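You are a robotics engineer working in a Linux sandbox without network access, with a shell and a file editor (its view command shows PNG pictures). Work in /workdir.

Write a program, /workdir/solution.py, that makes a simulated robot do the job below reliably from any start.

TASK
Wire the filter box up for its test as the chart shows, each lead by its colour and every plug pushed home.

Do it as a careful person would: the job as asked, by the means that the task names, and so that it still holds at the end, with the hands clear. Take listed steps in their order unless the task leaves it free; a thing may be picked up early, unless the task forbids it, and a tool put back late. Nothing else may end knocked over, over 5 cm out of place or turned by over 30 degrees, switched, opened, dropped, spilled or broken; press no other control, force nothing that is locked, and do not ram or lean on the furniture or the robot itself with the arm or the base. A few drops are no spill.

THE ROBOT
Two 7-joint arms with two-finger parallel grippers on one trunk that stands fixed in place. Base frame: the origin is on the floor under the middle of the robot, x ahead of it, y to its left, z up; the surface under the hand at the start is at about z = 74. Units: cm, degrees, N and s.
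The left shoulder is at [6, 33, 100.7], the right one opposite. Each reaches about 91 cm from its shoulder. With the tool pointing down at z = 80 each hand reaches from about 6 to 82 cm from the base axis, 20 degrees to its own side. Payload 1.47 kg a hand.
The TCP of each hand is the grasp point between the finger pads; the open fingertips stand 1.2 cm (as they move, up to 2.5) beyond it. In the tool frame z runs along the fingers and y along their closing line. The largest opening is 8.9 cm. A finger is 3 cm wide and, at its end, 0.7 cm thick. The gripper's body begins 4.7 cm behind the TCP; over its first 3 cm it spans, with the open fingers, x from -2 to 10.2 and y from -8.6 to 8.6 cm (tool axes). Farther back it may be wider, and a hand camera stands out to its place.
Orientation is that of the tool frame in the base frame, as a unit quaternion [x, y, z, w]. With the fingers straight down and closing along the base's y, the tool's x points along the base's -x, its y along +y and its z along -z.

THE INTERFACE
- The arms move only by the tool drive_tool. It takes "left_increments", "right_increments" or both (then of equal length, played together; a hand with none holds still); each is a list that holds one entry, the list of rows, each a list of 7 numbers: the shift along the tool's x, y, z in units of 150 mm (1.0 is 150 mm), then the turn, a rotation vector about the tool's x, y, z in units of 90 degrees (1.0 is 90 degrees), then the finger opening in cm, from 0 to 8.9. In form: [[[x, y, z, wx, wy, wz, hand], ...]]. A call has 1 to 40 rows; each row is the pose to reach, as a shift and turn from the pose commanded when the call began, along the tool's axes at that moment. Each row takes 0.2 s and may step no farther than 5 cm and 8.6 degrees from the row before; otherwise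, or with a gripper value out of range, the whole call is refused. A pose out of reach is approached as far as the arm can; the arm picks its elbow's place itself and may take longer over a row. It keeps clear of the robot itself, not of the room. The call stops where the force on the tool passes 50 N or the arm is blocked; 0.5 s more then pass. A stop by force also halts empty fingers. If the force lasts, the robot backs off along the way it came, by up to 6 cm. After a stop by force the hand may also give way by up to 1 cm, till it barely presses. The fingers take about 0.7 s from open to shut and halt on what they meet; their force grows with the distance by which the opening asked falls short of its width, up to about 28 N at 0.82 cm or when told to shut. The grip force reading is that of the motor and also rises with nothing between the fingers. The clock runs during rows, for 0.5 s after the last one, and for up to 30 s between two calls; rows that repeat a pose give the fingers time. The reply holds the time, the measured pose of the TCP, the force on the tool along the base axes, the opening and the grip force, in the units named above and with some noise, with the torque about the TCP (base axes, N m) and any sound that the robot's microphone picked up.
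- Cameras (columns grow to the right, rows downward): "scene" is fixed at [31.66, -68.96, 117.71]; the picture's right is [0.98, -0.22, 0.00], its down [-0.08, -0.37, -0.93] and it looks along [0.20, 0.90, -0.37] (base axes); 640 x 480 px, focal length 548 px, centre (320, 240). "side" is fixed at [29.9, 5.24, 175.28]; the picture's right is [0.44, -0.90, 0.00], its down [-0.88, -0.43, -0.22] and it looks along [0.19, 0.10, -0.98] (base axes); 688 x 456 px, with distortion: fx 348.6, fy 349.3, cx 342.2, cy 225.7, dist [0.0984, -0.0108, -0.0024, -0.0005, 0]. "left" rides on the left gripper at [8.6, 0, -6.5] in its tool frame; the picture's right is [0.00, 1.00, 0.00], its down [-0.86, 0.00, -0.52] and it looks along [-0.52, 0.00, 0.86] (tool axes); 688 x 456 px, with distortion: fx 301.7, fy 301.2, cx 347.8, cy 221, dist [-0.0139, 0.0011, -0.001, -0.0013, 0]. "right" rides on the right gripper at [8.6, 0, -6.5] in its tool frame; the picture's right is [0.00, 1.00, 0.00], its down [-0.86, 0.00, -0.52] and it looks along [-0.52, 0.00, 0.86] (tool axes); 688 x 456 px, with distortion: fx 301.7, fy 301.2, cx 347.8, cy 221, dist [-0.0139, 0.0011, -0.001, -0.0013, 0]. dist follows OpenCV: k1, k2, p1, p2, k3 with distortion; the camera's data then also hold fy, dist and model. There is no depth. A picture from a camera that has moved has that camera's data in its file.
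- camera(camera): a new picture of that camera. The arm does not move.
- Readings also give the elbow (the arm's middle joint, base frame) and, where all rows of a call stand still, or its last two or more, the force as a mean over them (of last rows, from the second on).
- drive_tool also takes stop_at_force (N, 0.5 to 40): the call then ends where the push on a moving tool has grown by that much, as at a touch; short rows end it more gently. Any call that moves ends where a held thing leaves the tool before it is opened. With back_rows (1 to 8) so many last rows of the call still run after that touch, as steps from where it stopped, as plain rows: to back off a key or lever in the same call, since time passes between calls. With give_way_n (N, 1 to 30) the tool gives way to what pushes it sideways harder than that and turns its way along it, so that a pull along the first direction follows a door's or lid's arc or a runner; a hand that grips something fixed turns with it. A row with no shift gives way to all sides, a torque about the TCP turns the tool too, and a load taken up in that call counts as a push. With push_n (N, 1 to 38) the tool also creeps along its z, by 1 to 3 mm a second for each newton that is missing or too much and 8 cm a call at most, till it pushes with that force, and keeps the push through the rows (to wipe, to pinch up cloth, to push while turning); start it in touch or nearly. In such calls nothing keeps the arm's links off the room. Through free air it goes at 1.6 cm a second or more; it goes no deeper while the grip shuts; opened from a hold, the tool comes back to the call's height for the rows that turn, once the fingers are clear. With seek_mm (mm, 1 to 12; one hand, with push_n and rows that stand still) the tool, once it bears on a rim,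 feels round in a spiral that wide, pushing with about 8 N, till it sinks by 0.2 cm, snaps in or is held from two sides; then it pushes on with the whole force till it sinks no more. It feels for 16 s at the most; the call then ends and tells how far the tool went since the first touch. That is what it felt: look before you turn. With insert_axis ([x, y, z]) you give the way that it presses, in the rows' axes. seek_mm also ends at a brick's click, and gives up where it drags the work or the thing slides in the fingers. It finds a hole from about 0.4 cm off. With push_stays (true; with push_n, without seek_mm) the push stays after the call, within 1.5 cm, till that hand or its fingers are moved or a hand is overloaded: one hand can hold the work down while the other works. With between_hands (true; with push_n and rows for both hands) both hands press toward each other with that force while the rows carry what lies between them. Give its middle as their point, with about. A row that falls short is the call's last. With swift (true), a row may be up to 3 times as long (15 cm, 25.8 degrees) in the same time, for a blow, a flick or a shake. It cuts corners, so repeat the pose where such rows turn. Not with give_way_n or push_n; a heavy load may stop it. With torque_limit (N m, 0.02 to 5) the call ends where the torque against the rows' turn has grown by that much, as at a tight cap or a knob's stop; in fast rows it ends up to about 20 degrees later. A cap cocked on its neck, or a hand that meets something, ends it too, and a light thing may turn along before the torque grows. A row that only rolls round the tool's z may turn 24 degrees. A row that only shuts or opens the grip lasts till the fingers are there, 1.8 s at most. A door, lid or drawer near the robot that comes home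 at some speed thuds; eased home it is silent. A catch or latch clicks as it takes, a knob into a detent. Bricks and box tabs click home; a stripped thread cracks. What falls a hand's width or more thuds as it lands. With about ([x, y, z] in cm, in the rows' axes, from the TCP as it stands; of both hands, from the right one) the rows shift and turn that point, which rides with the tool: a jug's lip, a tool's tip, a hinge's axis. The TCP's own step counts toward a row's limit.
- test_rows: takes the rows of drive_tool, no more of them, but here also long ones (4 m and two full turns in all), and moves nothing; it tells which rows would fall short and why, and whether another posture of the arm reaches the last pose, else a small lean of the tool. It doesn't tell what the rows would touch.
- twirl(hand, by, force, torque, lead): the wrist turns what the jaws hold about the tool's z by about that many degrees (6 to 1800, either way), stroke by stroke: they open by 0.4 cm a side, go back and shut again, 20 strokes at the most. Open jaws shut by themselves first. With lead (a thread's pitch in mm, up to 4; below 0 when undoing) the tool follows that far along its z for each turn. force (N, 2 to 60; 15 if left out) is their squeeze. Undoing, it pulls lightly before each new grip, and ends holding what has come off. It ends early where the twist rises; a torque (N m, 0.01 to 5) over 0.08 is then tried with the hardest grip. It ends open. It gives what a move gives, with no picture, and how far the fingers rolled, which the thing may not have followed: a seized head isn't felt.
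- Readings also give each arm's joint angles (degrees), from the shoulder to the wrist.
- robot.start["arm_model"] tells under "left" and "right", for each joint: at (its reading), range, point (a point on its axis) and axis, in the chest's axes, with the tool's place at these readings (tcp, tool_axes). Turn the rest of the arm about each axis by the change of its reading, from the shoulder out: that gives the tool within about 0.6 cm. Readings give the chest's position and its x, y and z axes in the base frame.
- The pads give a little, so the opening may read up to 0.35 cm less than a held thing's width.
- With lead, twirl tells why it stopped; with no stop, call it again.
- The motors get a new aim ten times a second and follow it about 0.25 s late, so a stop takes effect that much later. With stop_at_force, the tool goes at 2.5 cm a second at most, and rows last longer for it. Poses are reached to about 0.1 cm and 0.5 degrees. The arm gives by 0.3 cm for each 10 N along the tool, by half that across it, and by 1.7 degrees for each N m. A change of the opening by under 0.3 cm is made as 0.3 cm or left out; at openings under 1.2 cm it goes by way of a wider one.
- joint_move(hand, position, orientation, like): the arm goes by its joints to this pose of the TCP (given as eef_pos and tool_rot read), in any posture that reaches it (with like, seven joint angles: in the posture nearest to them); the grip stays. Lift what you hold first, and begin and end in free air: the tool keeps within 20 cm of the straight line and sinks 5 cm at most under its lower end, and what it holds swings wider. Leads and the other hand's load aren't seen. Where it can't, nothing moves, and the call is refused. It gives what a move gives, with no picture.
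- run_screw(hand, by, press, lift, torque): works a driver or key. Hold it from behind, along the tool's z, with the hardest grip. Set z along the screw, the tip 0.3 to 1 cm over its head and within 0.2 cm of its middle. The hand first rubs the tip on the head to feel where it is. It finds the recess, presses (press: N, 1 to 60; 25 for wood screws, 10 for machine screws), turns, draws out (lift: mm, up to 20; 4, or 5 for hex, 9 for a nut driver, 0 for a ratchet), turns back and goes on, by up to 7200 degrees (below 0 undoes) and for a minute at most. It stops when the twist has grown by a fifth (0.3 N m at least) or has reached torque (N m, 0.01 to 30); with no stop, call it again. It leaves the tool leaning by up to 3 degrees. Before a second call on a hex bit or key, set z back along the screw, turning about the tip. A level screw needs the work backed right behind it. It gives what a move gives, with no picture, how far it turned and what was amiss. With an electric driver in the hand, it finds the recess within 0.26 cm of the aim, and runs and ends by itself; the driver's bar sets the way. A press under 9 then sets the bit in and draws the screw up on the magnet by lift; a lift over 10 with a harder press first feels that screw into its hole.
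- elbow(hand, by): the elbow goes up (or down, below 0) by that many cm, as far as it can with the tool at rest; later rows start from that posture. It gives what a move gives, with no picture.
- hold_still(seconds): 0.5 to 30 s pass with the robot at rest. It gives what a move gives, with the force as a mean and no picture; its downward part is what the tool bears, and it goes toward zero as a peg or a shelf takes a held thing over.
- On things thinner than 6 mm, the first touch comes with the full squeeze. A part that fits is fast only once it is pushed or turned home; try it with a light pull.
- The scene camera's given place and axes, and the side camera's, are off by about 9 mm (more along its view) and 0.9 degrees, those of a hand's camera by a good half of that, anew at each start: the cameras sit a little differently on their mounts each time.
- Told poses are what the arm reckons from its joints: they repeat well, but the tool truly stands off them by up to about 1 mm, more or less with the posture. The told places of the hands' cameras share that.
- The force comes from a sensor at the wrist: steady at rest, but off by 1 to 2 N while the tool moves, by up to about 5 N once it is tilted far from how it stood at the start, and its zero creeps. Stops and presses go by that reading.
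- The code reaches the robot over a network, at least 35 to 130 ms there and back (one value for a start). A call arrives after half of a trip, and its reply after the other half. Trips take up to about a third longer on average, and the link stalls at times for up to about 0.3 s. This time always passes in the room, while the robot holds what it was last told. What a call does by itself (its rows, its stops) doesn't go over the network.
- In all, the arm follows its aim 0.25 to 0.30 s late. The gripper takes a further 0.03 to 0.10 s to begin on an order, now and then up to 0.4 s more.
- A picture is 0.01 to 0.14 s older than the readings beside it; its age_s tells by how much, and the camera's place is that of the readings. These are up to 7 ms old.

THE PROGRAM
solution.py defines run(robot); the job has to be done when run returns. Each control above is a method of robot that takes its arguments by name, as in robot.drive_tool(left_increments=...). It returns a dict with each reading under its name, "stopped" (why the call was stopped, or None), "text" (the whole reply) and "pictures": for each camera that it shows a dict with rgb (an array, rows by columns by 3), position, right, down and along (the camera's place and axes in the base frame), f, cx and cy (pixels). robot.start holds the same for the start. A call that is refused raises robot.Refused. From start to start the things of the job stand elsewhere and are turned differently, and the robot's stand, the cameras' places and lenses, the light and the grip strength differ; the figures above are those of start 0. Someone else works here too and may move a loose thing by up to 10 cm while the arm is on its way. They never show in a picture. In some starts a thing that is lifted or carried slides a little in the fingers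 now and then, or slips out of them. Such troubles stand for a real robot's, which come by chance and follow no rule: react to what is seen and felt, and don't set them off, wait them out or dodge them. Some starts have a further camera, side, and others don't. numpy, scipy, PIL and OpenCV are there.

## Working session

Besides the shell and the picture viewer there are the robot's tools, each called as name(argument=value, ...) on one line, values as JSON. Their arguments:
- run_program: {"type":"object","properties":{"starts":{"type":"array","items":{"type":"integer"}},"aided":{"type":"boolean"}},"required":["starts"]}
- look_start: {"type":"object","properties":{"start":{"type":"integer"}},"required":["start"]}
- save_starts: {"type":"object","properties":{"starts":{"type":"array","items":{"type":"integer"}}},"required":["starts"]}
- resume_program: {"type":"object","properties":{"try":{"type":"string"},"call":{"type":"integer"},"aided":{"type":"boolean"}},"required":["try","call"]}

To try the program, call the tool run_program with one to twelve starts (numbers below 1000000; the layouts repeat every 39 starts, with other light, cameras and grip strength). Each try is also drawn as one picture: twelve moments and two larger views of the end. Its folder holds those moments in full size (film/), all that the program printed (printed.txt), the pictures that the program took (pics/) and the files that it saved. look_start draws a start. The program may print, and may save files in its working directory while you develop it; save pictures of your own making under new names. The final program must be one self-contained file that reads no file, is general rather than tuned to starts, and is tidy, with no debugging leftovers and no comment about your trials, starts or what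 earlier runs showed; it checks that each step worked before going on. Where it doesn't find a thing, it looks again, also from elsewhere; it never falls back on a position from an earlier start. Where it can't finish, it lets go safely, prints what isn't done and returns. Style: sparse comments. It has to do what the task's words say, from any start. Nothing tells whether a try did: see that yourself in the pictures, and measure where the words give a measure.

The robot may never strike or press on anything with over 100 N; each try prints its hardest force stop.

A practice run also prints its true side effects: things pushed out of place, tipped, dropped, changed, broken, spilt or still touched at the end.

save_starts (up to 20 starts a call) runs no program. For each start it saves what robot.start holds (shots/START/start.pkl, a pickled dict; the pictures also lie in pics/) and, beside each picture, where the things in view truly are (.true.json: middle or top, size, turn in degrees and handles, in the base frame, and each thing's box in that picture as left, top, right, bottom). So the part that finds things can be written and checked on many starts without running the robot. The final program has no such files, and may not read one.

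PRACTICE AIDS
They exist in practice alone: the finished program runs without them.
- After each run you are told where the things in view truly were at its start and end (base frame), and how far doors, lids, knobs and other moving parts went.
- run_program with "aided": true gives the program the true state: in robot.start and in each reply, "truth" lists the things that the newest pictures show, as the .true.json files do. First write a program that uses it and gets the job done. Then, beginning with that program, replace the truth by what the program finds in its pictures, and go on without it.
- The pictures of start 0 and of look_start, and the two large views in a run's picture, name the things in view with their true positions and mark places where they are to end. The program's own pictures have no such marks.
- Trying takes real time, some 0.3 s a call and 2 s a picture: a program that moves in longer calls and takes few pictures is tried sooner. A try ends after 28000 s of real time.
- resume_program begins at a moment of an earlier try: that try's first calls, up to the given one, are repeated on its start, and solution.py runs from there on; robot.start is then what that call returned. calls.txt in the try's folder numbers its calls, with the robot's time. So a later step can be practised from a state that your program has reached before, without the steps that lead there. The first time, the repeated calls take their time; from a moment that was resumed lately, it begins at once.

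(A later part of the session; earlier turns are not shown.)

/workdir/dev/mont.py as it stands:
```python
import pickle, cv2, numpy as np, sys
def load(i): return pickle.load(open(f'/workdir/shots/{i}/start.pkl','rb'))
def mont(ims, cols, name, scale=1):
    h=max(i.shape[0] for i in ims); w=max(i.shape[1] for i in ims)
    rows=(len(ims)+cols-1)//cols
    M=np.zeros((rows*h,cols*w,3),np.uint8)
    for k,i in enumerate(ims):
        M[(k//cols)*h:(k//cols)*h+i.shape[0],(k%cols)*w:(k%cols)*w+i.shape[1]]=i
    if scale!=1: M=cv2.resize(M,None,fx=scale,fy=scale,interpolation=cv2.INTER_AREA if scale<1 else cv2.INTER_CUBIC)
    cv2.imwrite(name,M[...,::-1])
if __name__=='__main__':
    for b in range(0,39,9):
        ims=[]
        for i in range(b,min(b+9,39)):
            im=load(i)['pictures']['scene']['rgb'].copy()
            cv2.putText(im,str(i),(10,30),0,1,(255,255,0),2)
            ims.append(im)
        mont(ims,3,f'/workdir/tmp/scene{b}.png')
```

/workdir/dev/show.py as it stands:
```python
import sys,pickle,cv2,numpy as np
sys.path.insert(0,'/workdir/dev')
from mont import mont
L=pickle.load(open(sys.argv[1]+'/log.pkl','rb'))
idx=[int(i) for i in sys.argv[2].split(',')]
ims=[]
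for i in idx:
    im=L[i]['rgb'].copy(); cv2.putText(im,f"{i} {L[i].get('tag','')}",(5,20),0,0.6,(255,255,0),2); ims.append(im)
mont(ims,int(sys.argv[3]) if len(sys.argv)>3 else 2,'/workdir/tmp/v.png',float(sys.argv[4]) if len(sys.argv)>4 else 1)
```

```bash
cd /workdir; python dev/show.py runs/009_start4 0,1,2,3,13,14,15,16,17,18,19,69 3 0.8; cat tmp/all.txt | head -120
```

```text
0 ['scene', 'right', 'left', 'side'] [38.17, 26.17, 106.96] [45.25, -9.67, 104.48] [-0.01, -0.0, 100.68] 301.7 (456, 688, 3)
     power unit (66.3, 37.5, 78.2) [8.0, 12.0, 8.5] -82.0
     filter box (68.0, 24.0, 77.7) [15.0, 12.0, 7.5] -90.0
     oscilloscope (67.6, 6.0, 80.7) [19.0, 12.9, 13.5] -90.0
     signal generator (67.5, -12.5, 78.7) [16.0, 12.9, 9.5] -90.0
     [('red', 54.9, 35.5, -72.0, 4.8), ('red', 57.1, 28.6, -72.0, 4.8), ('yel', 51.0, 20.8, -70.0, 5.2), ('yel', 53.5, 14.1, -70.0, 5.2), ('gre', 51.7, 4.2, -90.0, 5.2), ('gre', 51.7, -3.0, -90.0, 5.2), ('blu', 41.3, -9.1, -63.0, 5.2), ('blu', 44.7, -15.5, -63.0, 5.2)]
1 ['scene', 'right', 'left', 'side'] [40.96, 21.54, 107.18] [38.72, -5.88, 111.78] [-0.02, 0.0, 100.69] 301.7 (456, 688, 3)
     power unit (68.0, 31.5, 78.2) [8.0, 12.0, 8.5] -90.0
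     filter box (68.0, 19.0, 77.7) [15.0, 12.0, 7.5] -90.0
     oscilloscope (67.5, 1.0, 80.7) [19.0, 12.9, 13.5] -90.0
     [('red', 56.5, 30.2, -92.0, 4.8), ('red', 56.2, 23.0, -92.0, 4.8), ('yel', 56.1, 19.5, -95.0, 5.2), ('yel', 55.5, 12.3, -95.0, 5.2), ('gre', 45.7, 5.6, -64.0, 5.2), ('gre', 48.7, -0.9, -67.0, 5.2), ('blu', 49.8, -15.5, -120.0, 5.2), ('blu', 46.1, -21.7, -120.0, 5.2)]
2 ['scene', 'right', 'left', 'side'] [42.17, 42.87, 110.66] [50.87, -1.27, 105.25] [-0.0, -0.0, 100.69] 301.7 (456, 688, 3)
     power unit (58.0, 36.5, 78.2) [8.0, 12.0, 8.5] -90.0
     filter box (58.0, 24.0, 77.7) [15.0, 12.0, 7.5] -90.0
     oscilloscope (57.6, 6.0, 80.7) [19.0, 12.9, 13.5] -90.0
     signal generator (57.5, -12.5, 78.7) [16.0, 12.9, 9.5] -90.0
     [('red', 43.1, 44.3, -60.0, 4.8), ('red', 46.6, 38.0, -60.0, 4.8), ('yel', 39.0, 25.2, -95.0, 5.2), ('yel', 38.8, 20.5, -96.0, 5.2), ('gre', 42.6, 4.5, -73.0, 5.2), ('gre', 44.6, -2.3, -75.0, 5.2), ('blu', 45.8, -9.0, -100.0, 5.2), ('blu', 45.4, -15.4, -101.0, 5.2)]
3 ['scene', 'right', 'left', 'side'] [45.45, 8.68, 104.24] [39.88, -23.33, 110.2] [-0.01, 0.0, 100.69] 301.7 (456, 688, 3)
     power unit (57.2, 18.5, 78.2) [8.0, 12.0, 8.5] -79.0
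     filter box (58.0, 4.0, 77.7) [15.0, 12.0, 7.5] -90.0
     oscilloscope (57.5, -14.0, 80.7) [19.0, 12.9, 13.5] -90.0
     signal generator (56.7, -33.5, 78.7) [16.0, 12.9, 9.5] -91.0
     [('red', 44.4, 18.5, -122.0, 4.8), ('red', 40.6, 12.4, -122.0, 4.8), ('yel', 45.0, -0.3, -77.0, 5.2), ('yel', 46.6, -7.3, -77.0, 5.2), ('gre', 44.1, -14.9, -99.0, 5.2), ('gre', 42.7, -22.0, -101.0, 5.2), ('blu', 43.1, -27.5, -95.0, 5.2), ('blu', 42.4, -34.7, -95.0, 5.2)]
4 ['scene', 'right', 'left', 'side'] [44.48, 12.73, 100.96] [41.26, -20.85, 107.17] [-0.01, 0.0, 100.7] 301.7 (456, 688, 3)
     power unit (58.0, 21.5, 78.2) [8.0, 12.0, 8.5] -90.0
     filter box (58.0, 9.0, 77.7) [15.0, 12.0, 7.5] -90.0
     oscilloscope (57.5, -9.0, 80.7) [19.0, 12.9, 13.5] -90.0
     signal generator (57.5, -27.5, 78.7) [16.0, 12.9, 9.5] -90.0
     [('red', 38.5, 11.1, -110.0, 4.8), ('yel', 46.4, 6.8, -101.0, 5.2), ('red', 35.4, 4.5, -106.0, 4.8), ('yel', 45.0, -0.3, -101.0, 5.2), ('gre', 39.9, -5.4, -74.0, 5.2), ('gre', 41.9, -12.3, -74.0, 5.2), ('blu', 39.7, -21.3, -101.0, 5.2), ('blu', 38.3, -28.4, -101.0, 5.2)]
5 ['scene', 'right', 'left', 'side'] [37.43, 11.43, 107.25] [37.37, -27.34, 109.71] [-0.0, -0.0, 100.71] 301.7 (456, 688, 3)
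     power unit (67.6, 17.1, 78.2) [8.0, 12.0, 8.5] -90.0
     filter box (68.0, 4.0, 77.7) [15.0, 12.0, 7.5] -90.0
     oscilloscope (67.5, -14.0, 80.7) [19.0, 12.9, 13.5] -90.0
     signal generator (67.5, -32.5, 78.7) [16.0, 12.9, 9.5] -90.0
     [('red', 51.2, 19.5, -75.0, 4.8), ('red', 53.0, 12.6, -75.0, 4.8), ('yel', 50.5, -2.0, -64.0, 5.2), ('yel', 54.9, -8.0, -62.0, 5.2), ('gre', 46.9, -10.7, -95.0, 5.2), ('gre', 46.6, -17.7, -94.0, 5.2), ('blu', 49.7, -24.1, -97.0, 5.2), ('blu', 48.9, -31.2, -97.0, 5.2)]
6 ['scene', 'right', 'left', 'side'] [35.82, 15.82, 111.01] [44.26, -13.58, 102.8] [-0.01, -0.01, 100.71] 301.7 (456, 688, 3)
     power unit (63.0, 26.5, 78.2) [8.0, 12.0, 8.5] -90.0
     filter box (63.0, 14.0, 77.7) [15.0, 12.0, 7.5] -90.0
     oscilloscope (62.5, -4.0, 80.7) [19.0, 12.9, 13.5] -90.0
     signal generator (62.5, -22.5, 78.7) [16.0, 12.9, 9.5] -90.0
     [('red', 45.3, 29.1, -84.0, 4.8), ('red', 46.0, 21.9, -84.0, 4.8), ('yel', 47.2, 8.7, -90.0, 5.2), ('yel', 47.2, 1.5, -90.0, 5.2), ('gre', 47.9, -3.2, -79.0, 5.2), ('gre', 49.4, -10.2, -79.0, 5.2), ('blu', 40.1, -18.5, -90.0, 5.2), ('blu', 40.1, -25.7, -90.0, 5.2)]
7 ['scene', 'right', 'left', 'side'] [44.26, 13.47, 102.27] [40.73, -21.99, 108.72] [0.0, 0.02, 100.7] 301.7 (456, 688, 3)
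     power unit (63.0, 21.5, 78.2) [8.0, 12.0, 8.5] -90.0
     filter box (63.0, 9.0, 77.7) [15.0, 12.0, 7.5] -90.0
     oscilloscope (62.5, -9.0, 80.7) [19.0, 12.9, 13.5] -90.0
     signal generator (62.5, -27.5, 78.7) [16.0, 12.9, 9.5] -90.0
     [('red', 48.0, 20.0, -108.0, 4.8), ('red', 45.8, 13.1, -108.0, 4.8), ('yel', 47.5, 4.2, -118.0, 5.2), ('yel', 44.1, -2.2, -118.0, 5.2), ('gre', 44.9, -8.0, -78.0, 5.2), ('gre', 46.6, -14.9, -78.0, 5.2), ('blu', 43.6, -22.0, -119.0, 5.2), ('blu', 39.0, -27.5, -119.0, 5.2)]
8 ['scene', 'right', 'left', 'side'] [44.07, 14.21, 101.52] [39.27, -24.46, 107.29] [0.0, 0.02, 100.71] 301.7 (456, 688, 3)
     power unit (62.0, 17.4, 78.2) [8.0, 12.0, 8.5] -87.0
     filter box (63.0, 4.0, 77.7) [15.0, 12.0, 7.5] -90.0
     oscilloscope (62.5, -14.0, 80.7) [19.0, 12.9, 13.5] -90.0
     signal generator (62.5, -32.5, 78.7) [16.0, 12.9, 9.5] -90.0
     [('red', 46.1, 16.9, -80.0, 4.8), ('red', 45.4, 10.3, -76.0, 4.8), ('yel', 51.3, 0.6, -114.0, 5.2), ('yel', 48.4, -6.0, -115.0, 5.2), ('gre', 50.7, -18.5, -103.0, 5.2), ('gre', 49.1, -25.5, -103.0, 5.2), ('blu', 44.0, -32.6, -79.0, 5.2), ('blu', 45.4, -39.7, -79.0, 5.2)]
9 ['scene', 'right', 'left', 'side'] [36.44, 28.54, 109.45] [38.91, -4.58, 106.34] [-0.01, -0.0, 100.7] 301.7 (456, 688, 3)
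     power unit (60.9, 33.5, 78.2) [8.0, 12.0, 8.5] -77.0
     filter box (63.0, 19.0, 77.7) [15.0, 12.0, 7.5] -90.0
     oscilloscope (62.6, 1.0, 80.7) [19.0, 12.9, 13.5] -90.0
     signal generator (62.5, -17.5, 78.7) [16.0, 12.9, 9.5] -90.0
     [('red', 48.9, 33.5, -86.0, 4.8), ('red', 49.4, 26.4, -86.0, 4.8), ('yel', 43.1, 20.7, -69.0, 5.2), ('yel', 44.5, 13.9, -70.0, 5.2), ('gre', 46.7, 7.5, -97.0, 5.2), ('gre', 45.9, 0.3, -99.0, 5.2), ('blu', 37.7, -10.3, -106.0, 5.2), ('blu', 35.7, -17.2, -106.0, 5.2)]
10 ['scene', 'right', 'left', 'side'] [42.55, 18.11, 105.96] [44.62, -25.11, 109.79] [-0.01, -0.01, 100.71] 301.7 (456, 688, 3)
     power unit (73.0, 21.5, 78.2) [8.0, 12.0, 8.5] -90.0
     filter box (73.0, 9.0, 77.7) [15.0, 12.0, 7.5] -90.0
     oscilloscope (72.5, -9.0, 80.7) [19.0, 12.9, 13.5] -90.0
     signal generator (72.5, -27.5, 78.7) [16.0, 12.9, 9.5] -90.0
     [('red', 61.0, 23.8, -99.0, 4.8), ('red', 59.9, 16.7, -99.0, 4.8), ('yel', 56.9, 8.2, -75.0, 5.2), ('yel', 58.7, 1.2, -75.0, 5.2), ('gre', 54.2, -9.8, -104.0, 5.2), ('gre', 52.4, -16.8, -104.0, 5.2), ('blu', 54.4, -23.9, -99.0, 5.2), ('blu', 53.3, -31.0, -99.0, 5.2)]
11 ['scene', 'right', 'left', 'side'] [36.89, 13.05, 107.66] [39.11, -24.75, 111.87] [-0.01, 0.0, 100.69] 301.7 (456, 688, 3)
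     power unit (63.0, 16.5, 78.2) [8.0, 12.0, 8.5] -90.0
     filter box (63.0, 4.0, 77.7) [15.0, 12.0, 7.5] -90.0
     oscilloscope (62.5, -14.0, 80.7) [19.0, 12.9, 13.5] -90.0
     signal generator (62.5, -32.5, 78.7) [16.0, 12.9, 9.5] -90.0
     [('red', 49.0, 19.1, -94.0, 4.8), ('red', 47.5, 12.3, -91.0, 4.8), ('yel', 45.4, 8.1, -108.0, 5.2), ('yel', 45.0, 1.4, -104.0, 5.2), ('gre', 40.8, -13.4, -57.0, 5.2), ('gre', 44.7, -19.5, -57.0, 5.2), ('blu', 49.7, -30.7, -80.0, 5.2), ('blu', 50.9, -37.8, -80.0, 5.2)]
12 ['scene', 'right', 'left', 'side'] [44.13, 13.75, 104.38] [41.82, -19.86, 103.83] [-0.01, 0.01, 100.72] 301.7 (456, 688, 3)
     power unit (68.0, 16.5, 78.2) [8.0, 12.0, 8.5] -90.0
     filter box (68.0, 4.0, 77.7) [15.0, 12.0, 7.5] -90.0
     oscilloscope (67.5, -14.0, 80.7) [19.0, 12.9, 13.5] -90.0
     signal generator (66.2, -33.5, 78.7) [16.0, 12.9, 9.5] -94.0
     [('red', 53.5, 16.9, -98.0, 4.8), ('red', 52.5, 9.7, -98.0, 4.8), ('yel', 55.6, -0.7, -91.0, 5.2), ('yel', 55.5, -7.9, -91.0, 5.2), ('gre', 54.5, -13.1, -75.0, 5.2), ('gre', 56.3, -20.1, -81.0, 5.2), ('blu', 54.1, -27.8, -106.0, 5.2), ('blu', 52.1, -32.2, -102.0, 5.2)]
13 ['scene', 'right', 'left', 'side'] [45.9, 19.65, 103.14] [43.24, -16.6, 106.74] [0.01, -0.01, 100.71] 301.7 (456, 688, 3)
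     power unit (56.1, 27.5, 78.2) [8.0, 12.0, 8.5] -87.0
     filter box (58.0, 14.0, 77.7) [15.0, 12.0, 7.5] -90.0
     oscilloscope (57.5, -4.0, 80.7) [19.0, 12.9, 13.5] -90.0
     signal generator (57.5, -22.5, 78.7) [16.0, 12.9, 9.5] -90.0
     [('red', 41.4, 25.3, -117.0, 4.8), ('red', 38.1, 18.9, -117.0, 4.8), ('yel', 44.6, 9.8, -93.0, 5.2), ('yel', 44.3, 2.6, -93.0, 5.2), ('gre', 45.3, -2.7, -94.0, 5.2), ('blu', 44.3, -6.2, -84.0, 5.2), ('gre', 44.8, -9.9, -94.0, 5.2), ('blu', 45.2, -13.4, -84.0, 5.2)]
14 ['scene', 'right', 'left', 'side'] [37.87, 26.58, 106.71] [46.05, -4.14, 110.73] [0.0, -0.0, 100.68] 301.7 (456, 688, 3)
     oscilloscope (72.5, 6.0, 80.7) [19.0, 12.9, 13.5] -90.0
     signal generator (72.5, -12.5, 78.7) [16.0, 12.9, 9.5] -90.0
     [('red', 56.6, 40.7, -84.0, 4.8), ('red', 57.3, 33.5, -84.0, 4.8), ('yel', 60.6, 20.4, -94.0, 5.2), ('yel', 60.0, 13.2, -94.0, 5.2), ('gre', 60.6, 7.7, -93.0, 5.2), ('gre', 60.2, 0.5, -93.0, 5.2), ('blu', 47.5, -5.6, -51.0, 5.2), ('blu', 52.0, -11.2, -51.0, 5.2)]
15 ['scene', 'right', 'left', 'side'] [38.16, 8.98, 109.5] [39.94, -23.36, 109.31] [0.01, -0.01, 100.7] 301.7 (456, 688, 3)
     power unit (58.0, 16.5, 78.2) [8.0, 12.0, 8.5] -90.0
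     filter box (58.0, 4.0, 77.7) [15.0, 12.0, 7.5] -90.0
     oscilloscope (57.5, -14.0, 80.7) [19.0, 12.9, 13.5] -90.0
     signal generator (57.1, -33.2, 78.7) [16.0, 12.9, 9.5] -93.0
     [('red', 42.5, 19.5, -57.0, 4.8), ('red', 47.2, 13.8, -53.0, 4.8), ('yel', 47.1, 1.0, -111.0, 5.2), ('yel', 44.2, -5.6, -113.0, 5.2), ('gre', 38.4, -9.6, -89.0, 5.2), ('gre', 38.5, -16.8, -89.0, 5.2), ('blu', 45.2, -34.1, -122.0, 5.2), ('blu', 41.3, -40.2, -122.0, 5.2)]
16 ['scene', 'right', 'left', 'side'] [41.29, 20.91, 101.92] [37.69, -10.61, 107.71] [0.02, -0.0, 100.68] 301.7 (456, 688, 3)
     power unit (72.0, 28.0, 78.2) [8.0, 12.0, 8.5] -81.0
     filter box (73.0, 14.0, 77.7) [15.0, 12.0, 7.5] -90.0
     oscilloscope (72.5, -4.0, 80.7) [19.0, 12.9, 13.5] -90.0
     [('red', 60.6, 25.0, -97.0, 4.8), ('red', 59.8, 17.9, -97.0, 4.8), ('yel', 54.5, 12.1, -73.0, 5.2), ('yel', 56.6, 5.2, -74.0, 5.2), ('gre', 58.2, -4.5, -121.0, 5.2), ('gre', 54.5, -10.7, -121.0, 5.2), ('blu', 49.7, -20.1, -93.0, 5.2), ('blu', 49.4, -27.3, -93.0, 5.2)]
17 ['scene', 'right', 'left', 'side'] [42.38, 18.66, 105.46] [36.99, -12.86, 111.83] [-0.01, 0.01, 100.71] 301.7 (456, 688, 3)
     power unit (67.4, 27.2, 78.2) [8.0, 12.0, 8.5] -86.0
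     filter box (68.0, 14.0, 77.7) [15.0, 12.0, 7.5] -90.0
     oscilloscope (67.5, -4.0, 80.7) [19.0, 12.9, 13.5] -90.0
     [('red', 56.0, 22.6, -82.0, 4.8), ('red', 57.0, 15.5, -82.0, 4.8), ('yel', 50.9, 10.9, -82.0, 5.2), ('yel', 51.9, 3.8, -82.0, 5.2), ('gre', 53.7, -7.0, -90.0, 5.2), ('blu', 45.6, -8.1, -105.0, 5.2), ('gre', 53.8, -14.2, -90.0, 5.2), ('blu', 43.7, -15.0, -105.0, 5.2)]
18 ['scene', 'right', 'left', 'side'] [38.32, 25.91, 106.46] [45.25, -9.61, 101.6] [0.0, 0.0, 100.72] 301.7 (456, 688, 3)
     power unit (73.0, 31.5, 78.2) [8.0, 12.0, 8.5] -90.0
     oscilloscope (72.5, 1.0, 80.7) [19.0, 12.9, 13.5] -90.0
     signal generator (72.5, -17.5, 78.7) [16.0, 12.9, 9.5] -90.0
     [('red', 55.7, 33.4, -86.0, 4.8), ('red', 56.1, 26.2, -86.0, 4.8), ('yel', 58.7, 18.6, -91.0, 5.2), ('yel', 58.6, 11.4, -91.0, 5.2), ('gre', 57.1, -0.6, -91.0, 5.2), ('gre', 57.0, -7.8, -91.0, 5.2), ('blu', 54.0, -12.3, -95.0, 5.2), ('blu', 53.4, -19.5, -95.0, 5.2)]
19 ['scene', 'right', 'left', 'side'] [41.0, 21.51, 108.1] [43.23, -16.45, 103.61] [0.01, -0.01, 100.71] 301.7 (456, 688, 3)
     power unit (58.0, 26.5, 78.2) [8.0, 12.0, 8.5] -90.0
     filter box (58.0, 14.0, 77.7) [15.0, 12.0, 7.5] -90.0
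     oscilloscope (57.5, -4.0, 80.7) [19.0, 12.9, 13.5] -90.0
     signal generator (57.5, -22.5, 78.7) [16.0, 12.9, 9.5] -90.0
     [('red', 48.1, 35.3, -92.0, 4.8), ('red', 47.9, 28.1, -92.0, 4.8), ('yel', 40.6, 15.6, -74.0, 5.2), ('yel', 42.7, 8.7, -74.0, 5.2), ('gre', 34.3, 0.9, -60.0, 5.2), ('gre', 37.7, -5.2, -61.0, 5.2), ('blu', 45.4, -15.4, -102.0, 5.2), ('blu', 43.6, -22.5, -105.0, 5.2)]
20 ['scene', 'right', 'left', 'side'] [47.81, 40.48, 106.36] [46.17, -3.59, 101.94] [-0.01, 0.01, 100.7] 301.7 (456, 688, 3)
     power unit (61.2, 37.1, 78.2) [8.0, 12.0, 8.5] -92.0
     filter box (63.0, 24.0, 77.7) [15.0, 12.0, 7.5] -90.0
     oscilloscope (62.6, 6.0, 80.7) [19.0, 12.9, 13.5] -90.0
     signal generator (62.5, -12.5, 78.7) [16.0, 12.9, 9.5] -90.0
     [('red', 50.7, 39.6, -101.0, 4.8), ('red', 49.3, 32.5, -101.0, 4.8), ('yel', 47.5, 25.7, -63.0, 5.2), ('yel', 50.7, 19.3, -63.0, 5.2), ('gre', 46.1, 6.3, -124.0, 5.2), ('gre', 42.1, 0.3, -124.0, 5.2), ('blu', 39.8, -8.0, -124.0, 5.2), ('blu', 35.8, -14.0, -124.0, 5.2)]
```

View /workdir/tmp/v.png

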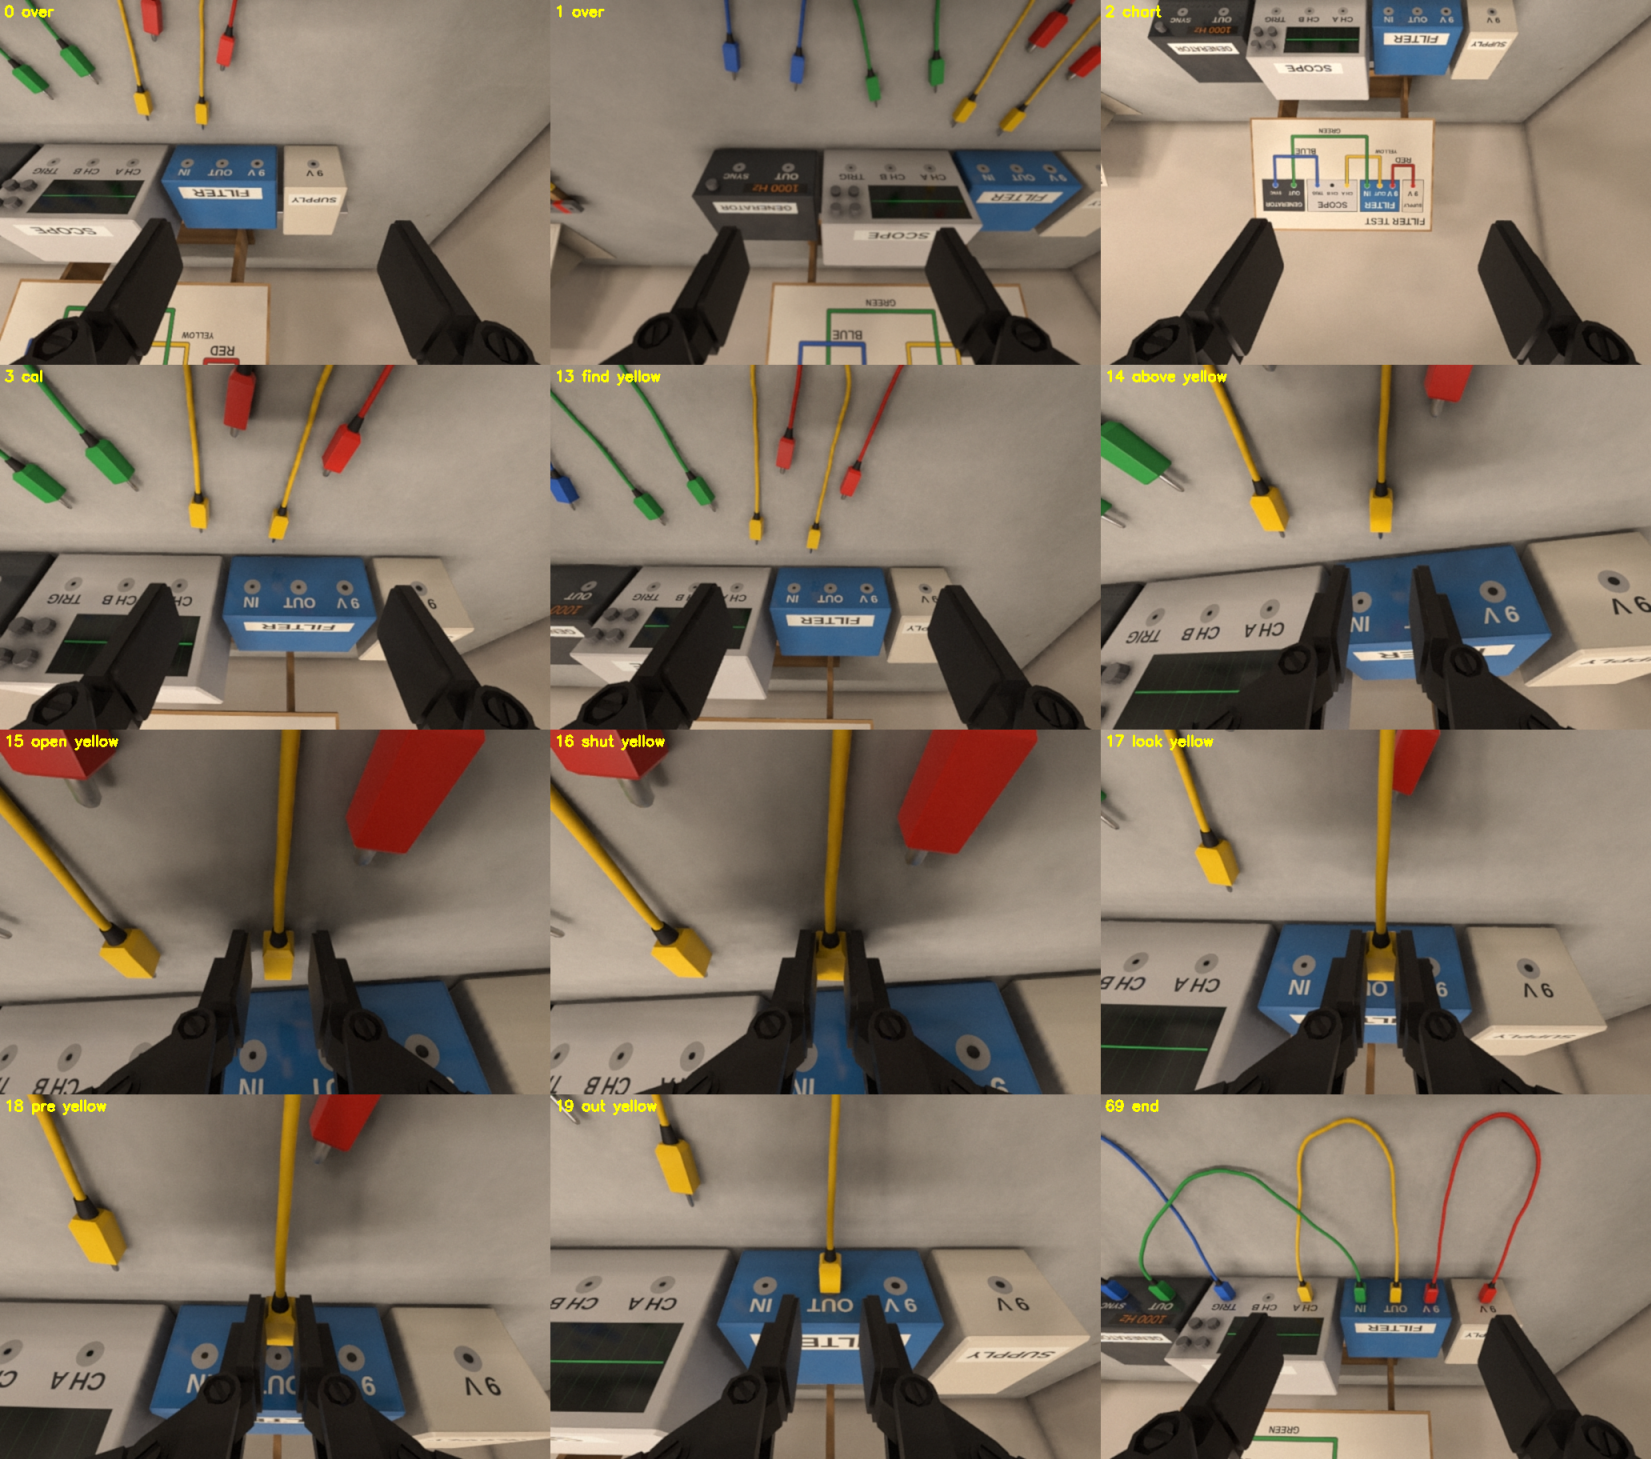

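View /workdir/start0/pics/000_scene.png

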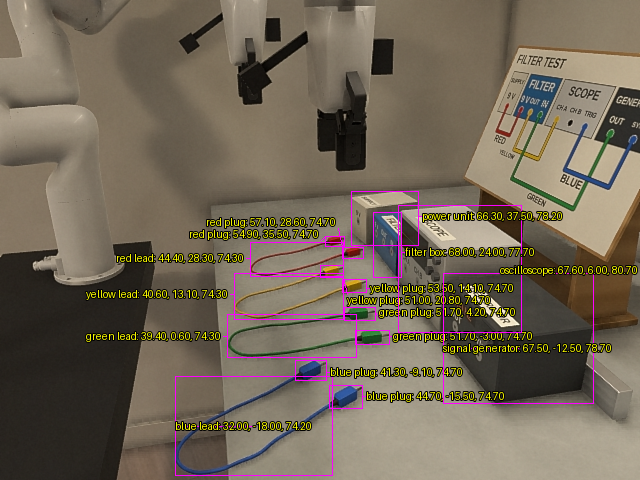

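```bash
cd /workdir; python - <<'E'
import pickle,numpy as np
m,out=pickle.load(open('runs/011_start0/out.pkl','rb'))
import pprint
pprint.pprint(m,width=170)
for i in range(39):
    s=pickle.load(open(f'shots/{i}/start.pkl','rb'))
    print(i,s['left_eef_pos'],s['left_elbow'],s['left_joint angles'],s['right_eef_pos'], s['right_joint angles'])
print(s.keys()); print({k:v for k,v in s['pictures']['left'].items() if k!='rgb'})
E
grep -A1 "filter box" tmp/all.txt | grep filter | awk '{print $3,$4}' | tr '\n' ' '
```

```text
{'left': {'at': [74.87, -45.17, -41.89, 125.51, -28.3, 91.18, -138.07],
          'axis': [[0.0, 0.0, -1.0],
                   [0.9653, 0.261, 0.0],
                   [0.1851, -0.6846, -0.705],
                   [0.5958, 0.6487, -0.4735],
                   [-0.7437, 0.6682, -0.0204],
                   [0.6683, 0.7439, 0.0005],
                   [-0.0001, -0.0006, 1.0]],
          'point': [[6.0, 33.0, 0.0], [6.0, 33.0, 0.0], [0.58, 53.06, 20.66], [4.68, 51.31, 23.43], [32.5, 31.25, 30.95], [32.5, 31.25, 30.95], [38.16, 26.18, 21.25]],
          'range': [[-175.0, 175.0], [-116.0, 118.0], [-175.0, 175.0], [-3.0, 181.0], [-175.0, 175.0], [-95.0, 178.0], [-175.0, 175.0]],
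          'slides': [False, False, False, False, False, False, False],
          'tcp': [38.16, 26.19, 6.27],
          'tool_axes': [[-1.0, 0.0001, -0.0001], [0.0001, 1.0, 0.0006], [0.0001, 0.0006, -1.0]]},
 'right': {'at': [26.39, -4.43, 4.18, 109.07, 0.34, 75.34, -149.53],
           'axis': [[0.0, 0.0, 1.0],
                    [-0.4444, 0.8958, 0.0],
                    [-0.0691, -0.0343, 0.997],
                    [-0.5084, 0.8611, -0.0056],
                    [0.8338, 0.4906, -0.253],
                    [-0.5071, 0.8619, 0.0002],
                    [-0.0001, 0.0002, -1.0]],
           'point': [[6.0, -33.0, 0.0],
                     [6.0, -33.0, 0.0],
                     [3.97, -34.01, 29.21],
                     [8.48, -31.34, 29.62],
                     [38.71, -13.51, 28.45],
                     [38.71, -13.51, 28.45],
                     [45.26, -9.65, 18.75]],
           'range': [[-175.0, 175.0], [-116.0, 118.0], [-175.0, 175.0], [-3.0, 181.0], [-175.0, 175.0], [-95.0, 178.0], [-175.0, 175.0]],
           'slides': [False, False, False, False, False, False, False],
           'tcp': [45.26, -9.65, 3.77],
           'tool_axes': [[-1.0, 0.0001, 0.0001], [0.0001, 1.0, 0.0002], [-0.0001, 0.0002, -1.0]]}}
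0 [38.17, 26.17, 106.96] [4.7, 51.29, 124.11] [74.9, -45.2, -41.9, 125.5, -28.3, 91.2, -138.1] [45.25, -9.67, 104.48] [26.4, -4.4, 4.2, 109.1, 0.3, 75.3, -149.5]
1 [40.96, 21.54, 107.18] [8.31, 48.4, 126.09] [84.2, -37.5, -47.6, 119.6, -26.8, 88.0, -135.8] [38.72, -5.88, 111.78] [36.5, -9.6, 2.8, 102.5, 0.5, 87.1, -140.8]
2 [42.17, 42.87, 110.66] [4.49, 24.01, 129.01] [-61.3, -25.3, 35.2, 113.2, 14.3, 88.0, 150.7] [50.87, -1.27, 105.25] [15.9, 15.4, 23.2, 84.8, -6.1, 81.1, -140.7]
3 [45.45, 8.68, 104.24] [9.11, 31.01, 130.19] [28.3, -3.1, 3.3, 108.1, 0.2, 75.0, -148.5] [39.88, -23.33, 110.2] [77.7, -37.2, -42.3, 116.7, -24.0, 92.4, -139.4]
4 [44.48, 12.73, 100.96] [7.61, 33.69, 130.38] [47.7, -8.5, -18.7, 118.6, -2.9, 69.5, -149.9] [41.26, -20.85, 107.17] [79.5, -32.8, -45.4, 119.1, -22.8, 85.7, -139.1]
5 [37.43, 11.43, 107.25] [4.01, 37.8, 130.01] [52.3, -19.7, -14.8, 118.7, -5.0, 80.4, -140.8] [37.37, -27.34, 109.71] [73.2, -45.7, -39.2, 122.0, -27.1, 95.8, -139.4]
6 [35.82, 15.82, 111.01] [3.4, 42.49, 128.8] [62.3, -28.3, -23.6, 117.5, -11.0, 88.8, -138.5] [44.26, -13.58, 102.8] [59.7, -11.1, -30.1, 117.1, -5.8, 72.7, -148.1]
7 [44.26, 13.47, 102.27] [7.41, 34.6, 130.41] [52.1, -10.2, -23.1, 117.8, -4.2, 71.7, -149.4] [40.73, -21.99, 108.72] [78.7, -34.7, -44.0, 117.6, -23.3, 88.9, -139.3]
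8 [44.07, 14.21, 101.52] [6.49, 34.08, 130.4] [40.1, -10.4, -12.7, 119.9, -2.4, 70.3, -151.7] [39.27, -24.46, 107.29] [75.6, -40.5, -42.6, 123.1, -26.0, 89.2, -138.9]
9 [36.44, 28.54, 109.45] [1.7, 50.79, 124.2] [66.6, -45.7, -36.3, 124.1, -25.2, 95.0, -142.8] [38.91, -4.58, 106.34] [36.8, -8.7, 3.7, 110.5, 0.6, 78.2, -139.6]
10 [42.55, 18.11, 105.96] [4.0, 36.3, 130.2] [39.1, -16.9, -14.5, 118.5, -4.3, 78.1, -154.0] [44.62, -25.11, 109.79] [93.7, -40.9, -55.7, 109.6, -32.8, 95.4, -137.8]
11 [36.89, 13.05, 107.66] [1.91, 37.3, 129.92] [41.0, -21.6, -6.6, 120.1, -2.5, 81.5, -145.0] [39.11, -24.75, 111.87] [81.1, -41.5, -42.4, 114.8, -26.8, 97.5, -137.1]
12 [44.13, 13.75, 104.38] [6.8, 34.49, 130.4] [46.5, -10.6, -18.0, 115.1, -3.3, 75.2, -150.4] [41.82, -19.86, 103.83] [81.3, -31.7, -48.5, 123.2, -23.6, 79.9, -138.2]
13 [45.9, 19.65, 103.14] [8.21, 39.49, 129.7] [73.4, -17.8, -48.3, 117.9, -13.7, 74.6, -149.8] [43.24, -16.6, 106.74] [84.7, -24.1, -49.7, 114.5, -18.4, 82.0, -139.7]
14 [37.87, 26.58, 106.71] [-0.5, 44.7, 127.31] [50.0, -35.3, -28.1, 127.7, -15.8, 84.5, -152.0] [46.05, -4.14, 110.73] [29.0, 3.7, 7.2, 89.5, -0.5, 86.8, -143.8]
15 [38.16, 8.98, 109.5] [5.08, 35.59, 130.3] [49.4, -15.0, -10.7, 111.2, -2.9, 83.6, -140.6] [39.94, -23.36, 109.31] [77.4, -37.4, -42.6, 118.3, -24.3, 91.0, -139.3]
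16 [41.29, 20.91, 101.92] [5.72, 44.41, 128.19] [70.5, -29.1, -42.5, 127.7, -19.8, 75.5, -143.1] [37.69, -10.61, 107.71] [53.6, -18.3, -15.4, 116.7, -4.8, 81.0, -140.2]
17 [42.38, 18.66, 105.46] [3.6, 36.61, 130.1] [38.9, -17.8, -14.9, 120.0, -4.6, 77.3, -154.3] [36.99, -12.86, 111.83] [57.0, -21.6, -18.6, 112.2, -6.8, 88.3, -140.2]
18 [38.32, 25.91, 106.46] [6.6, 53.0, 122.71] [81.2, -49.0, -44.7, 125.7, -32.3, 93.0, -133.6] [45.25, -9.61, 101.6] [30.6, -4.0, 0.2, 113.2, 0.0, 70.7, -149.2]
19 [41.0, 21.51, 108.1] [1.72, 37.9, 129.71] [37.0, -22.3, -15.1, 119.3, -5.7, 82.3, -156.3] [43.23, -16.45, 103.61] [82.7, -23.1, -49.7, 119.4, -17.9, 76.7, -140.3]
20 [47.81, 40.48, 106.36] [6.89, 28.4, 130.09] [-55.4, -14.1, 39.9, 112.1, 9.2, 79.2, 161.8] [46.17, -3.59, 101.94] [27.4, 3.9, 9.1, 103.8, -0.6, 72.3, -143.2]
21 [36.03, 29.05, 111.86] [2.6, 51.48, 123.82] [70.0, -47.0, -36.2, 119.9, -26.0, 99.9, -141.3] [38.82, -5.18, 107.47] [36.5, -9.5, 3.5, 109.5, 0.6, 80.0, -140.2]
22 [36.39, 14.61, 109.93] [3.7, 41.4, 129.21] [61.0, -26.0, -22.6, 117.9, -9.8, 86.4, -138.9] [40.47, -22.47, 110.38] [78.6, -35.1, -43.1, 115.3, -23.1, 91.7, -139.6]
23 [35.48, 16.55, 109.41] [2.8, 43.2, 128.5] [61.2, -30.1, -23.5, 121.4, -11.6, 86.8, -138.7] [36.82, -13.36, 111.65] [57.6, -22.6, -19.3, 113.1, -7.3, 88.3, -140.1]
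24 [36.38, 28.73, 110.24] [1.61, 50.61, 124.3] [66.3, -45.5, -35.7, 122.9, -24.7, 96.0, -143.2] [38.29, -8.08, 110.99] [43.2, -13.1, -4.8, 107.1, -1.1, 85.9, -141.3]
25 [38.16, 26.18, 105.89] [2.69, 49.3, 125.41] [67.2, -41.4, -38.9, 127.8, -24.5, 86.9, -142.5] [51.84, -5.3, 102.86] [9.3, 12.2, 24.7, 92.9, -5.2, 76.0, -145.2]
26 [45.21, 28.43, 102.49] [6.42, 46.3, 127.31] [73.1, -31.4, -53.9, 122.8, -25.4, 78.1, -150.9] [42.68, -18.01, 103.06] [81.8, -26.7, -49.4, 122.1, -20.5, 76.9, -139.5]
27 [42.12, 19.23, 103.8] [3.31, 36.99, 130.11] [38.8, -18.7, -15.4, 123.4, -5.1, 74.6, -154.5] [37.17, -12.37, 111.0] [58.4, -21.1, -19.7, 113.0, -7.0, 86.9, -139.6]
28 [42.08, 19.31, 105.54] [3.2, 37.01, 130.11] [38.6, -18.8, -15.1, 120.7, -4.9, 77.6, -154.6] [40.08, -22.98, 104.92] [76.7, -38.0, -44.7, 125.5, -25.8, 84.2, -138.4]
29 [43.07, 17.01, 106.1] [4.58, 35.82, 130.29] [39.5, -15.3, -14.1, 116.8, -3.8, 77.9, -153.3] [36.36, -14.5, 110.12] [57.8, -25.3, -20.2, 117.6, -8.4, 86.4, -140.1]
30 [42.86, 17.46, 106.96] [4.39, 36.0, 130.31] [39.2, -15.9, -14.0, 115.9, -3.9, 79.5, -153.6] [36.65, -13.78, 108.13] [60.1, -24.8, -22.0, 120.2, -9.1, 83.0, -138.9]
31 [36.31, 14.65, 109.77] [3.6, 41.51, 129.1] [61.3, -26.2, -22.8, 118.3, -9.9, 86.2, -138.8] [37.8, -10.05, 107.0] [53.6, -17.4, -15.1, 117.1, -4.5, 79.9, -140.0]
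32 [36.82, 13.26, 110.37] [4.21, 40.18, 129.5] [60.9, -23.4, -21.9, 115.5, -8.4, 86.3, -138.9] [34.31, -18.86, 111.16] [63.4, -35.0, -24.8, 120.9, -14.0, 91.4, -137.7]
33 [37.7, 10.56, 107.97] [3.22, 35.69, 130.21] [39.2, -17.5, -3.3, 116.3, -1.0, 81.3, -143.8] [47.06, -29.42, 100.87] [71.9, -25.7, -57.3, 122.2, -22.3, 73.6, -156.0]
34 [40.82, 34.38, 104.91] [1.38, 18.5, 126.31] [-59.0, -37.6, 42.0, 126.6, 24.3, 83.8, 153.7] [38.82, -5.23, 108.63] [36.6, -9.5, 3.3, 107.6, 0.5, 81.8, -140.2]
35 [45.04, 34.6, 106.79] [4.2, 22.69, 128.61] [-59.1, -26.6, 45.1, 117.3, 18.8, 82.6, 160.3] [59.85, -8.63, 104.17] [1.8, 26.5, 31.7, 73.1, -13.7, 84.1, -147.8]
36 [44.59, 12.37, 103.85] [7.58, 33.71, 130.39] [48.1, -8.5, -18.6, 113.9, -2.8, 74.2, -149.5] [35.96, -15.49, 109.28] [57.8, -27.3, -20.7, 120.3, -9.4, 85.7, -140.1]
37 [43.83, 25.48, 108.94] [5.01, 42.49, 128.9] [63.0, -25.3, -40.6, 114.5, -16.2, 85.4, -153.4] [36.75, -13.43, 111.82] [58.9, -22.9, -20.2, 112.9, -7.8, 88.7, -139.7]
38 [35.72, 16.06, 110.13] [1.8, 41.2, 129.0] [52.9, -27.5, -17.3, 119.6, -7.9, 86.9, -142.0] [42.45, -18.43, 107.26] [82.6, -27.9, -47.7, 116.0, -20.4, 84.0, -139.3]
dict_keys(['stopped', 'text', 'clock', 'left_eef_pos', 'left_tool_rot', 'left_ft_force', 'left_ft_torque', 'left_grip_width', 'left_grasp_force', 'left_joint angles', 'left_elbow', 'right_eef_pos', 'right_tool_rot', 'right_ft_force', 'right_ft_torque', 'right_grip_width', 'right_grasp_force', 'right_joint angles', 'right_elbow', 'chest position', 'chest axes', 'pictures', 'arm_model'])
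{'position': array([ 27.1 ,  16.  , 116.67]), 'right': array([-3.e-04,  1.e+00, -1.e-03]), 'down': array([8.569e-01, 8.000e-04, 5.155e-01]), 'along': array([ 5.155e-01, -7.000e-04, -8.569e-01]), 'f': 301.7, 'cx': 347.8, 'cy': 221.0, 'fy': 301.2, 'dist': array([-0.0139,  0.0011, -0.001 , -0.0013,  0.    ]), 'model': 'radial', 'age_s': 0.026}
(68.0, 24.0, (68.0, 19.0, (58.0, 24.0, (58.0, 4.0, (58.0, 9.0, (68.0, 4.0, (63.0, 14.0, (63.0, 9.0, (63.0, 4.0, (63.0, 19.0, (73.0, 9.0, (63.0, 4.0, (68.0, 4.0, (58.0, 14.0, (58.0, 4.0, (73.0, 14.0, (68.0, 14.0, (58.0, 14.0, (63.0, 24.0, (63.0, 19.0, (63.0, 24.0, (68.0, 14.0, (58.0, 14.0, (73.0, 9.0, (68.0, 9.0, (63.0, 14.0, (68.0, 14.0, (58.0, 4.0, (68.0, 24.0, (58.0, 19.0, (73.0, 9.0, (63.0, 14.0, (58.0, 14.0, 
```

```bash
mkdir -p /workdir/src; cd /workdir; cat > dev/kin.py <<'E'
import numpy as np, pickle
from scipy.spatial.transform import Rotation as Rot
def rodr(a, t):
    K = np.array([[0, -a[2], a[1]], [a[2], 0, -a[0]], [-a[1], a[0], 0]])
    return np.eye(3) + np.sin(t) * K + (1 - np.cos(t)) * K @ K
class Arm:
    def __init__(s, m, origin=(0,0,100.7)):
        s.at=np.array(m['at']); s.axis=np.array(m['axis']); s.axis/=np.linalg.norm(s.axis,axis=1)[:,None]
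        s.point=np.array(m['point'])+origin; s.tcp=np.array(m['tcp'])+origin; s.R0=np.array(m['tool_axes']).T; s.range=np.array(m['range'])
    def fk(s,q):
        R=np.eye(3); t=np.zeros(3); A=[];P=[]
        for a,p,d in zip(s.axis,s.point,np.radians(q-s.at)):
            A.append(R@a);P.append(R@p+t)
            Q=rodr(a,d); t=R@(p-Q@p)+t; R=R@Q
        return R@s.tcp+t,R@s.R0,np.array(A),np.array(P)
    def step(s,q,p,R,W=None,it=6):
        q=q.copy()
        for _ in range(it):
            x,Q,A,P=s.fk(q)
            e=np.r_[(p-x)/100,Rot.from_matrix(R@Q.T).as_rotvec()]
            J=np.r_[np.cross(A,x-P).T/100,A.T]
            w=np.ones(7) if W is None else W.copy()
            for _ in range(3):
                d=np.degrees(w*(J.T@np.linalg.solve((J*w)@J.T+1e-5*np.eye(6),e)))
                bad=((q+d<s.range[:,0])|(q+d>s.range[:,1]))&(w>0)
                if not bad.any(): break
                w[bad]=0
            q=np.clip(q+d,*s.range.T)
        return q
if __name__=='__main__':
    m,out=pickle.load(open('/workdir/runs/011_start0/out.pkl','rb'))
    a=Arm(m['left'])
    for (t0,c0,q0,e0),(t1,c1,q1,e1) in zip(out,out[1:]):
        if t1!='go': continue
        q=np.array(q0); p0,R0=a.fk(q)[:2]; w=Rot.from_matrix(R0.T@c1[1]).as_rotvec()
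        for u in np.linspace(0,1,12)[1:]:
            q=a.step(q,p0+u*(c1[0]-p0),R0@Rot.from_rotvec(u*w).as_matrix(),it=3)
        print(c1[0],q.round(0),np.round(q1),a.fk(q)[3][3].round(1),e1,(a.fk(np.array(q1))[0]-c1[0]).round(1))
E
python dev/kin.py
```

```text
[42. 15. 95.] [  81.  -31.  -47.  142.  -39.   53. -122.] [  81.  -30.  -47.  142.  -40.   53. -121.] [  8.   45.3 127.7] [7.89, 45.2, 127.8] [0.  0.1 0. ]
[42. 15. 84.] [  62.   -8.  -36.  152.  -29.   24. -128.] [  61.   -8.  -35.  152.  -29.   24. -128.] [  8.8  34.3 130.3] [8.7, 34.21, 130.3] [0.  0.1 0. ]
[38. 12. 84.] [  67.  -13.  -37.  157.  -27.   20. -151.] [  66.  -13.  -36.  157.  -27.   20. -150.] [  7.9  36.6 130.2] [7.81, 36.6, 130.2] [0. 0. 0.]
[38. 12. 79.] [  71.   -0.  -40.  159.  -16.    7. -158.] [  70.   -0.  -39.  159.  -17.    7. -157.] [ 10.4  30.5 130. ] [10.39, 30.52, 129.99] [ 0.   0.1 -0. ]
[38. 12. 85.] [  67.  -15.  -36.  157.  -27.   23. -151.] [  66.  -16.  -36.  157.  -28.   23. -150.] [  7.4  37.6 130.1] [7.3, 37.69, 130.12] [-0.1  0.   0. ]
[48. 17. 84.] [  64.    2.  -43.  144.  -12.   21. -147.] [  64.    1.  -42.  144.  -12.   21. -147.] [ 11.2  30.3 129.9] [11.21, 30.51, 129.88] [-0.   0.1  0. ]
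[38.  5. 84.] [ 76.   2. -30. 140. -23.  37. -86.] [ 74.   2. -28. 140. -23.  37. -85.] [  9.9  28.2 129.8] [9.89, 28.3, 129.81] [-0.1  0.  -0.1]
[48.  0. 84.] [  63.   17.  -23.  124.   -7.   29. -133.] [  66.   17.  -26.  124.   -5.   30. -134.] [ 13.8  22.3 127.3] [13.51, 21.89, 127.31] [ 0.  0. -0.]
[42. 15. 95.] [  62.  -24.  -30.  144.  -27.   47. -131.] [  62.  -24.  -31.  144.  -28.   47. -131.] [  4.7  41.1 129.3] [4.7, 41.3, 129.2] [-0.1 -0.   0.1]
[36. 15. 84.] [  43.  -17.  -12.  161.  -28.   25. -124.] [  43.  -17.  -12.  161.  -28.   25. -124.] [  4.1  36.3 130.2] [4.1, 36.29, 130.2] [-0.1 -0.   0. ]
[48. 30. 84.] [  41.   -5.  -38.  151.  -12.   19. -167.] [  41.   -5.  -38.  151.  -11.   19. -167.] [  9.3  34.4 130.2] [9.21, 34.41, 130.29] [-0.1  0.1  0. ]
[48. 36. 84.] [  52.   -7.  -59.  151.  -14.   19. -174.] [  48.   -7.  -54.  151.  -11.   19. -177.] [  8.9  36.6 130.1] [8.88, 36.1, 130.2] [-0.  -0.1  0. ]
[48. 36. 84.] [  76.  -29.  -87.  147.  -46.   29. -174.] [  75.  -28.  -86.  147.  -45.   28. -175.] [  7.7  47.8 126.5] [7.71, 47.28, 126.8] [0.  0.  0.1]
[48. 36. 84.] [  67.  -10.  -72.  148.  -36.   25. -130.] [  69.  -12.  -75.  148.  -39.   26. -128.] [  9.2  38.2 129.8] [9.21, 39.01, 129.69] [-0.   0.1  0. ]
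[55. 10. 84.] [  42.   16.  -15.  124.   -6.   27. -148.] [  39.   16.  -13.  124.   -8.   27. -146.] [ 16.8  25.3 127.4] [16.9, 25.61, 127.41] [-0.1 -0.  -0.1]
[ 40.  20. 100.] [  39.  -34.  -13.  145.  -17.   55. -145.] [  41.  -34.  -15.  145.  -18.   56. -143.] [ -2.6  41.3 128. ] [-2.39, 42.01, 127.79] [-0.1  0.1 -0.1]
```

```bash
cd /workdir; cat shots/0/pics/*left*.true.json | head -c 1500; echo; ls shots/0 shots/0/pics; python - <<'E'
import sys; sys.path.insert(0,'dev')
from mont import *
ims=[]
for i in range(0,39):
    im=load(i)['pictures']['left' if i%2 else 'right']['rgb'].copy(); cv2.putText(im,str(i),(10,40),0,1.4,(255,255,0),3); ims.append(im)
mont(ims,6,'tmp/v.png',0.45)
E
```

```text
{"time_s": 0.0, "things": [{"name": "red lead", "centre": [44.4, 28.3, 74.3], "corners": [[55.0, 27.9, 74.7], [52.8, 34.8, 74.7], [37.4, 29.2, 74.2], [38.1, 23.4, 74.2]], "top_z": 74.7, "box": [326, 105, 412, 236]}, {"name": "red plug", "centre": [54.9, 35.5, 74.7], "size": [1.4, 1.4, 4.8], "yaw": -72.0, "tilt": 90, "foot_top_z": [74.0, 75.4], "box": [406, 221, 420, 247]}, {"name": "red plug", "centre": [57.1, 28.6, 74.7], "size": [1.4, 1.4, 4.8], "yaw": -72.0, "tilt": 90, "foot_top_z": [74.0, 75.4], "box": [362, 234, 375, 259]}, {"name": "yellow lead", "centre": [40.6, 13.1, 74.3], "corners": [[51.2, 13.2, 74.7], [48.7, 20.0, 74.7], [32.8, 13.0, 74.2], [35.5, 7.7, 74.2]], "top_z": 74.7, "box": [197, 70, 309, 215]}, {"name": "yellow plug", "centre": [51.0, 20.8, 74.7], "size": [1.4, 1.4, 5.2], "yaw": -70.0, "tilt": 90, "foot_top_z": [74.0, 75.4], "box": [306, 197, 324, 228]}, {"name": "yellow plug", "centre": [53.5, 14.1, 74.7], "size": [1.4, 1.4, 5.2], "yaw": -70.0, "tilt": 90, "foot_top_z": [74.0, 75.4], "box": [261, 213, 280, 242]}, {"name": "green lead", "centre": [39.4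, 0.6, 74.3], "corners": [[49.3, -3.0, 74.7], [49.3, 4.2, 74.7], [31.9, 3.4, 74.2], [32.0, -2.0, 74.2]], "top_z": 74.7, "box": [103, 56, 201, 204]}, {"name": "green plug", "centre": [51.7, 4.2, 74.7], "size": [1.4, 1.4, 5.2], "yaw": -90.0, "tilt": 90, "foot_top_z": [74.0, 75.4], "box": [194, 202, 211, 234]}, {"name": "green plug", "centre": [51.7, -3.0, 74.7], "size": [1.4, 1.4, 5.2], "yaw": -90.0, "tilt": 
shots/0:
pics
start.pkl

shots/0/pics:
000_left.json
000_left.png
000_left.true.json
000_right.json
000_right.png
000_right.true.json
000_scene.json
000_scene.png
000_scene.true.json
000_side.json
000_side.png
000_side.true.json
```

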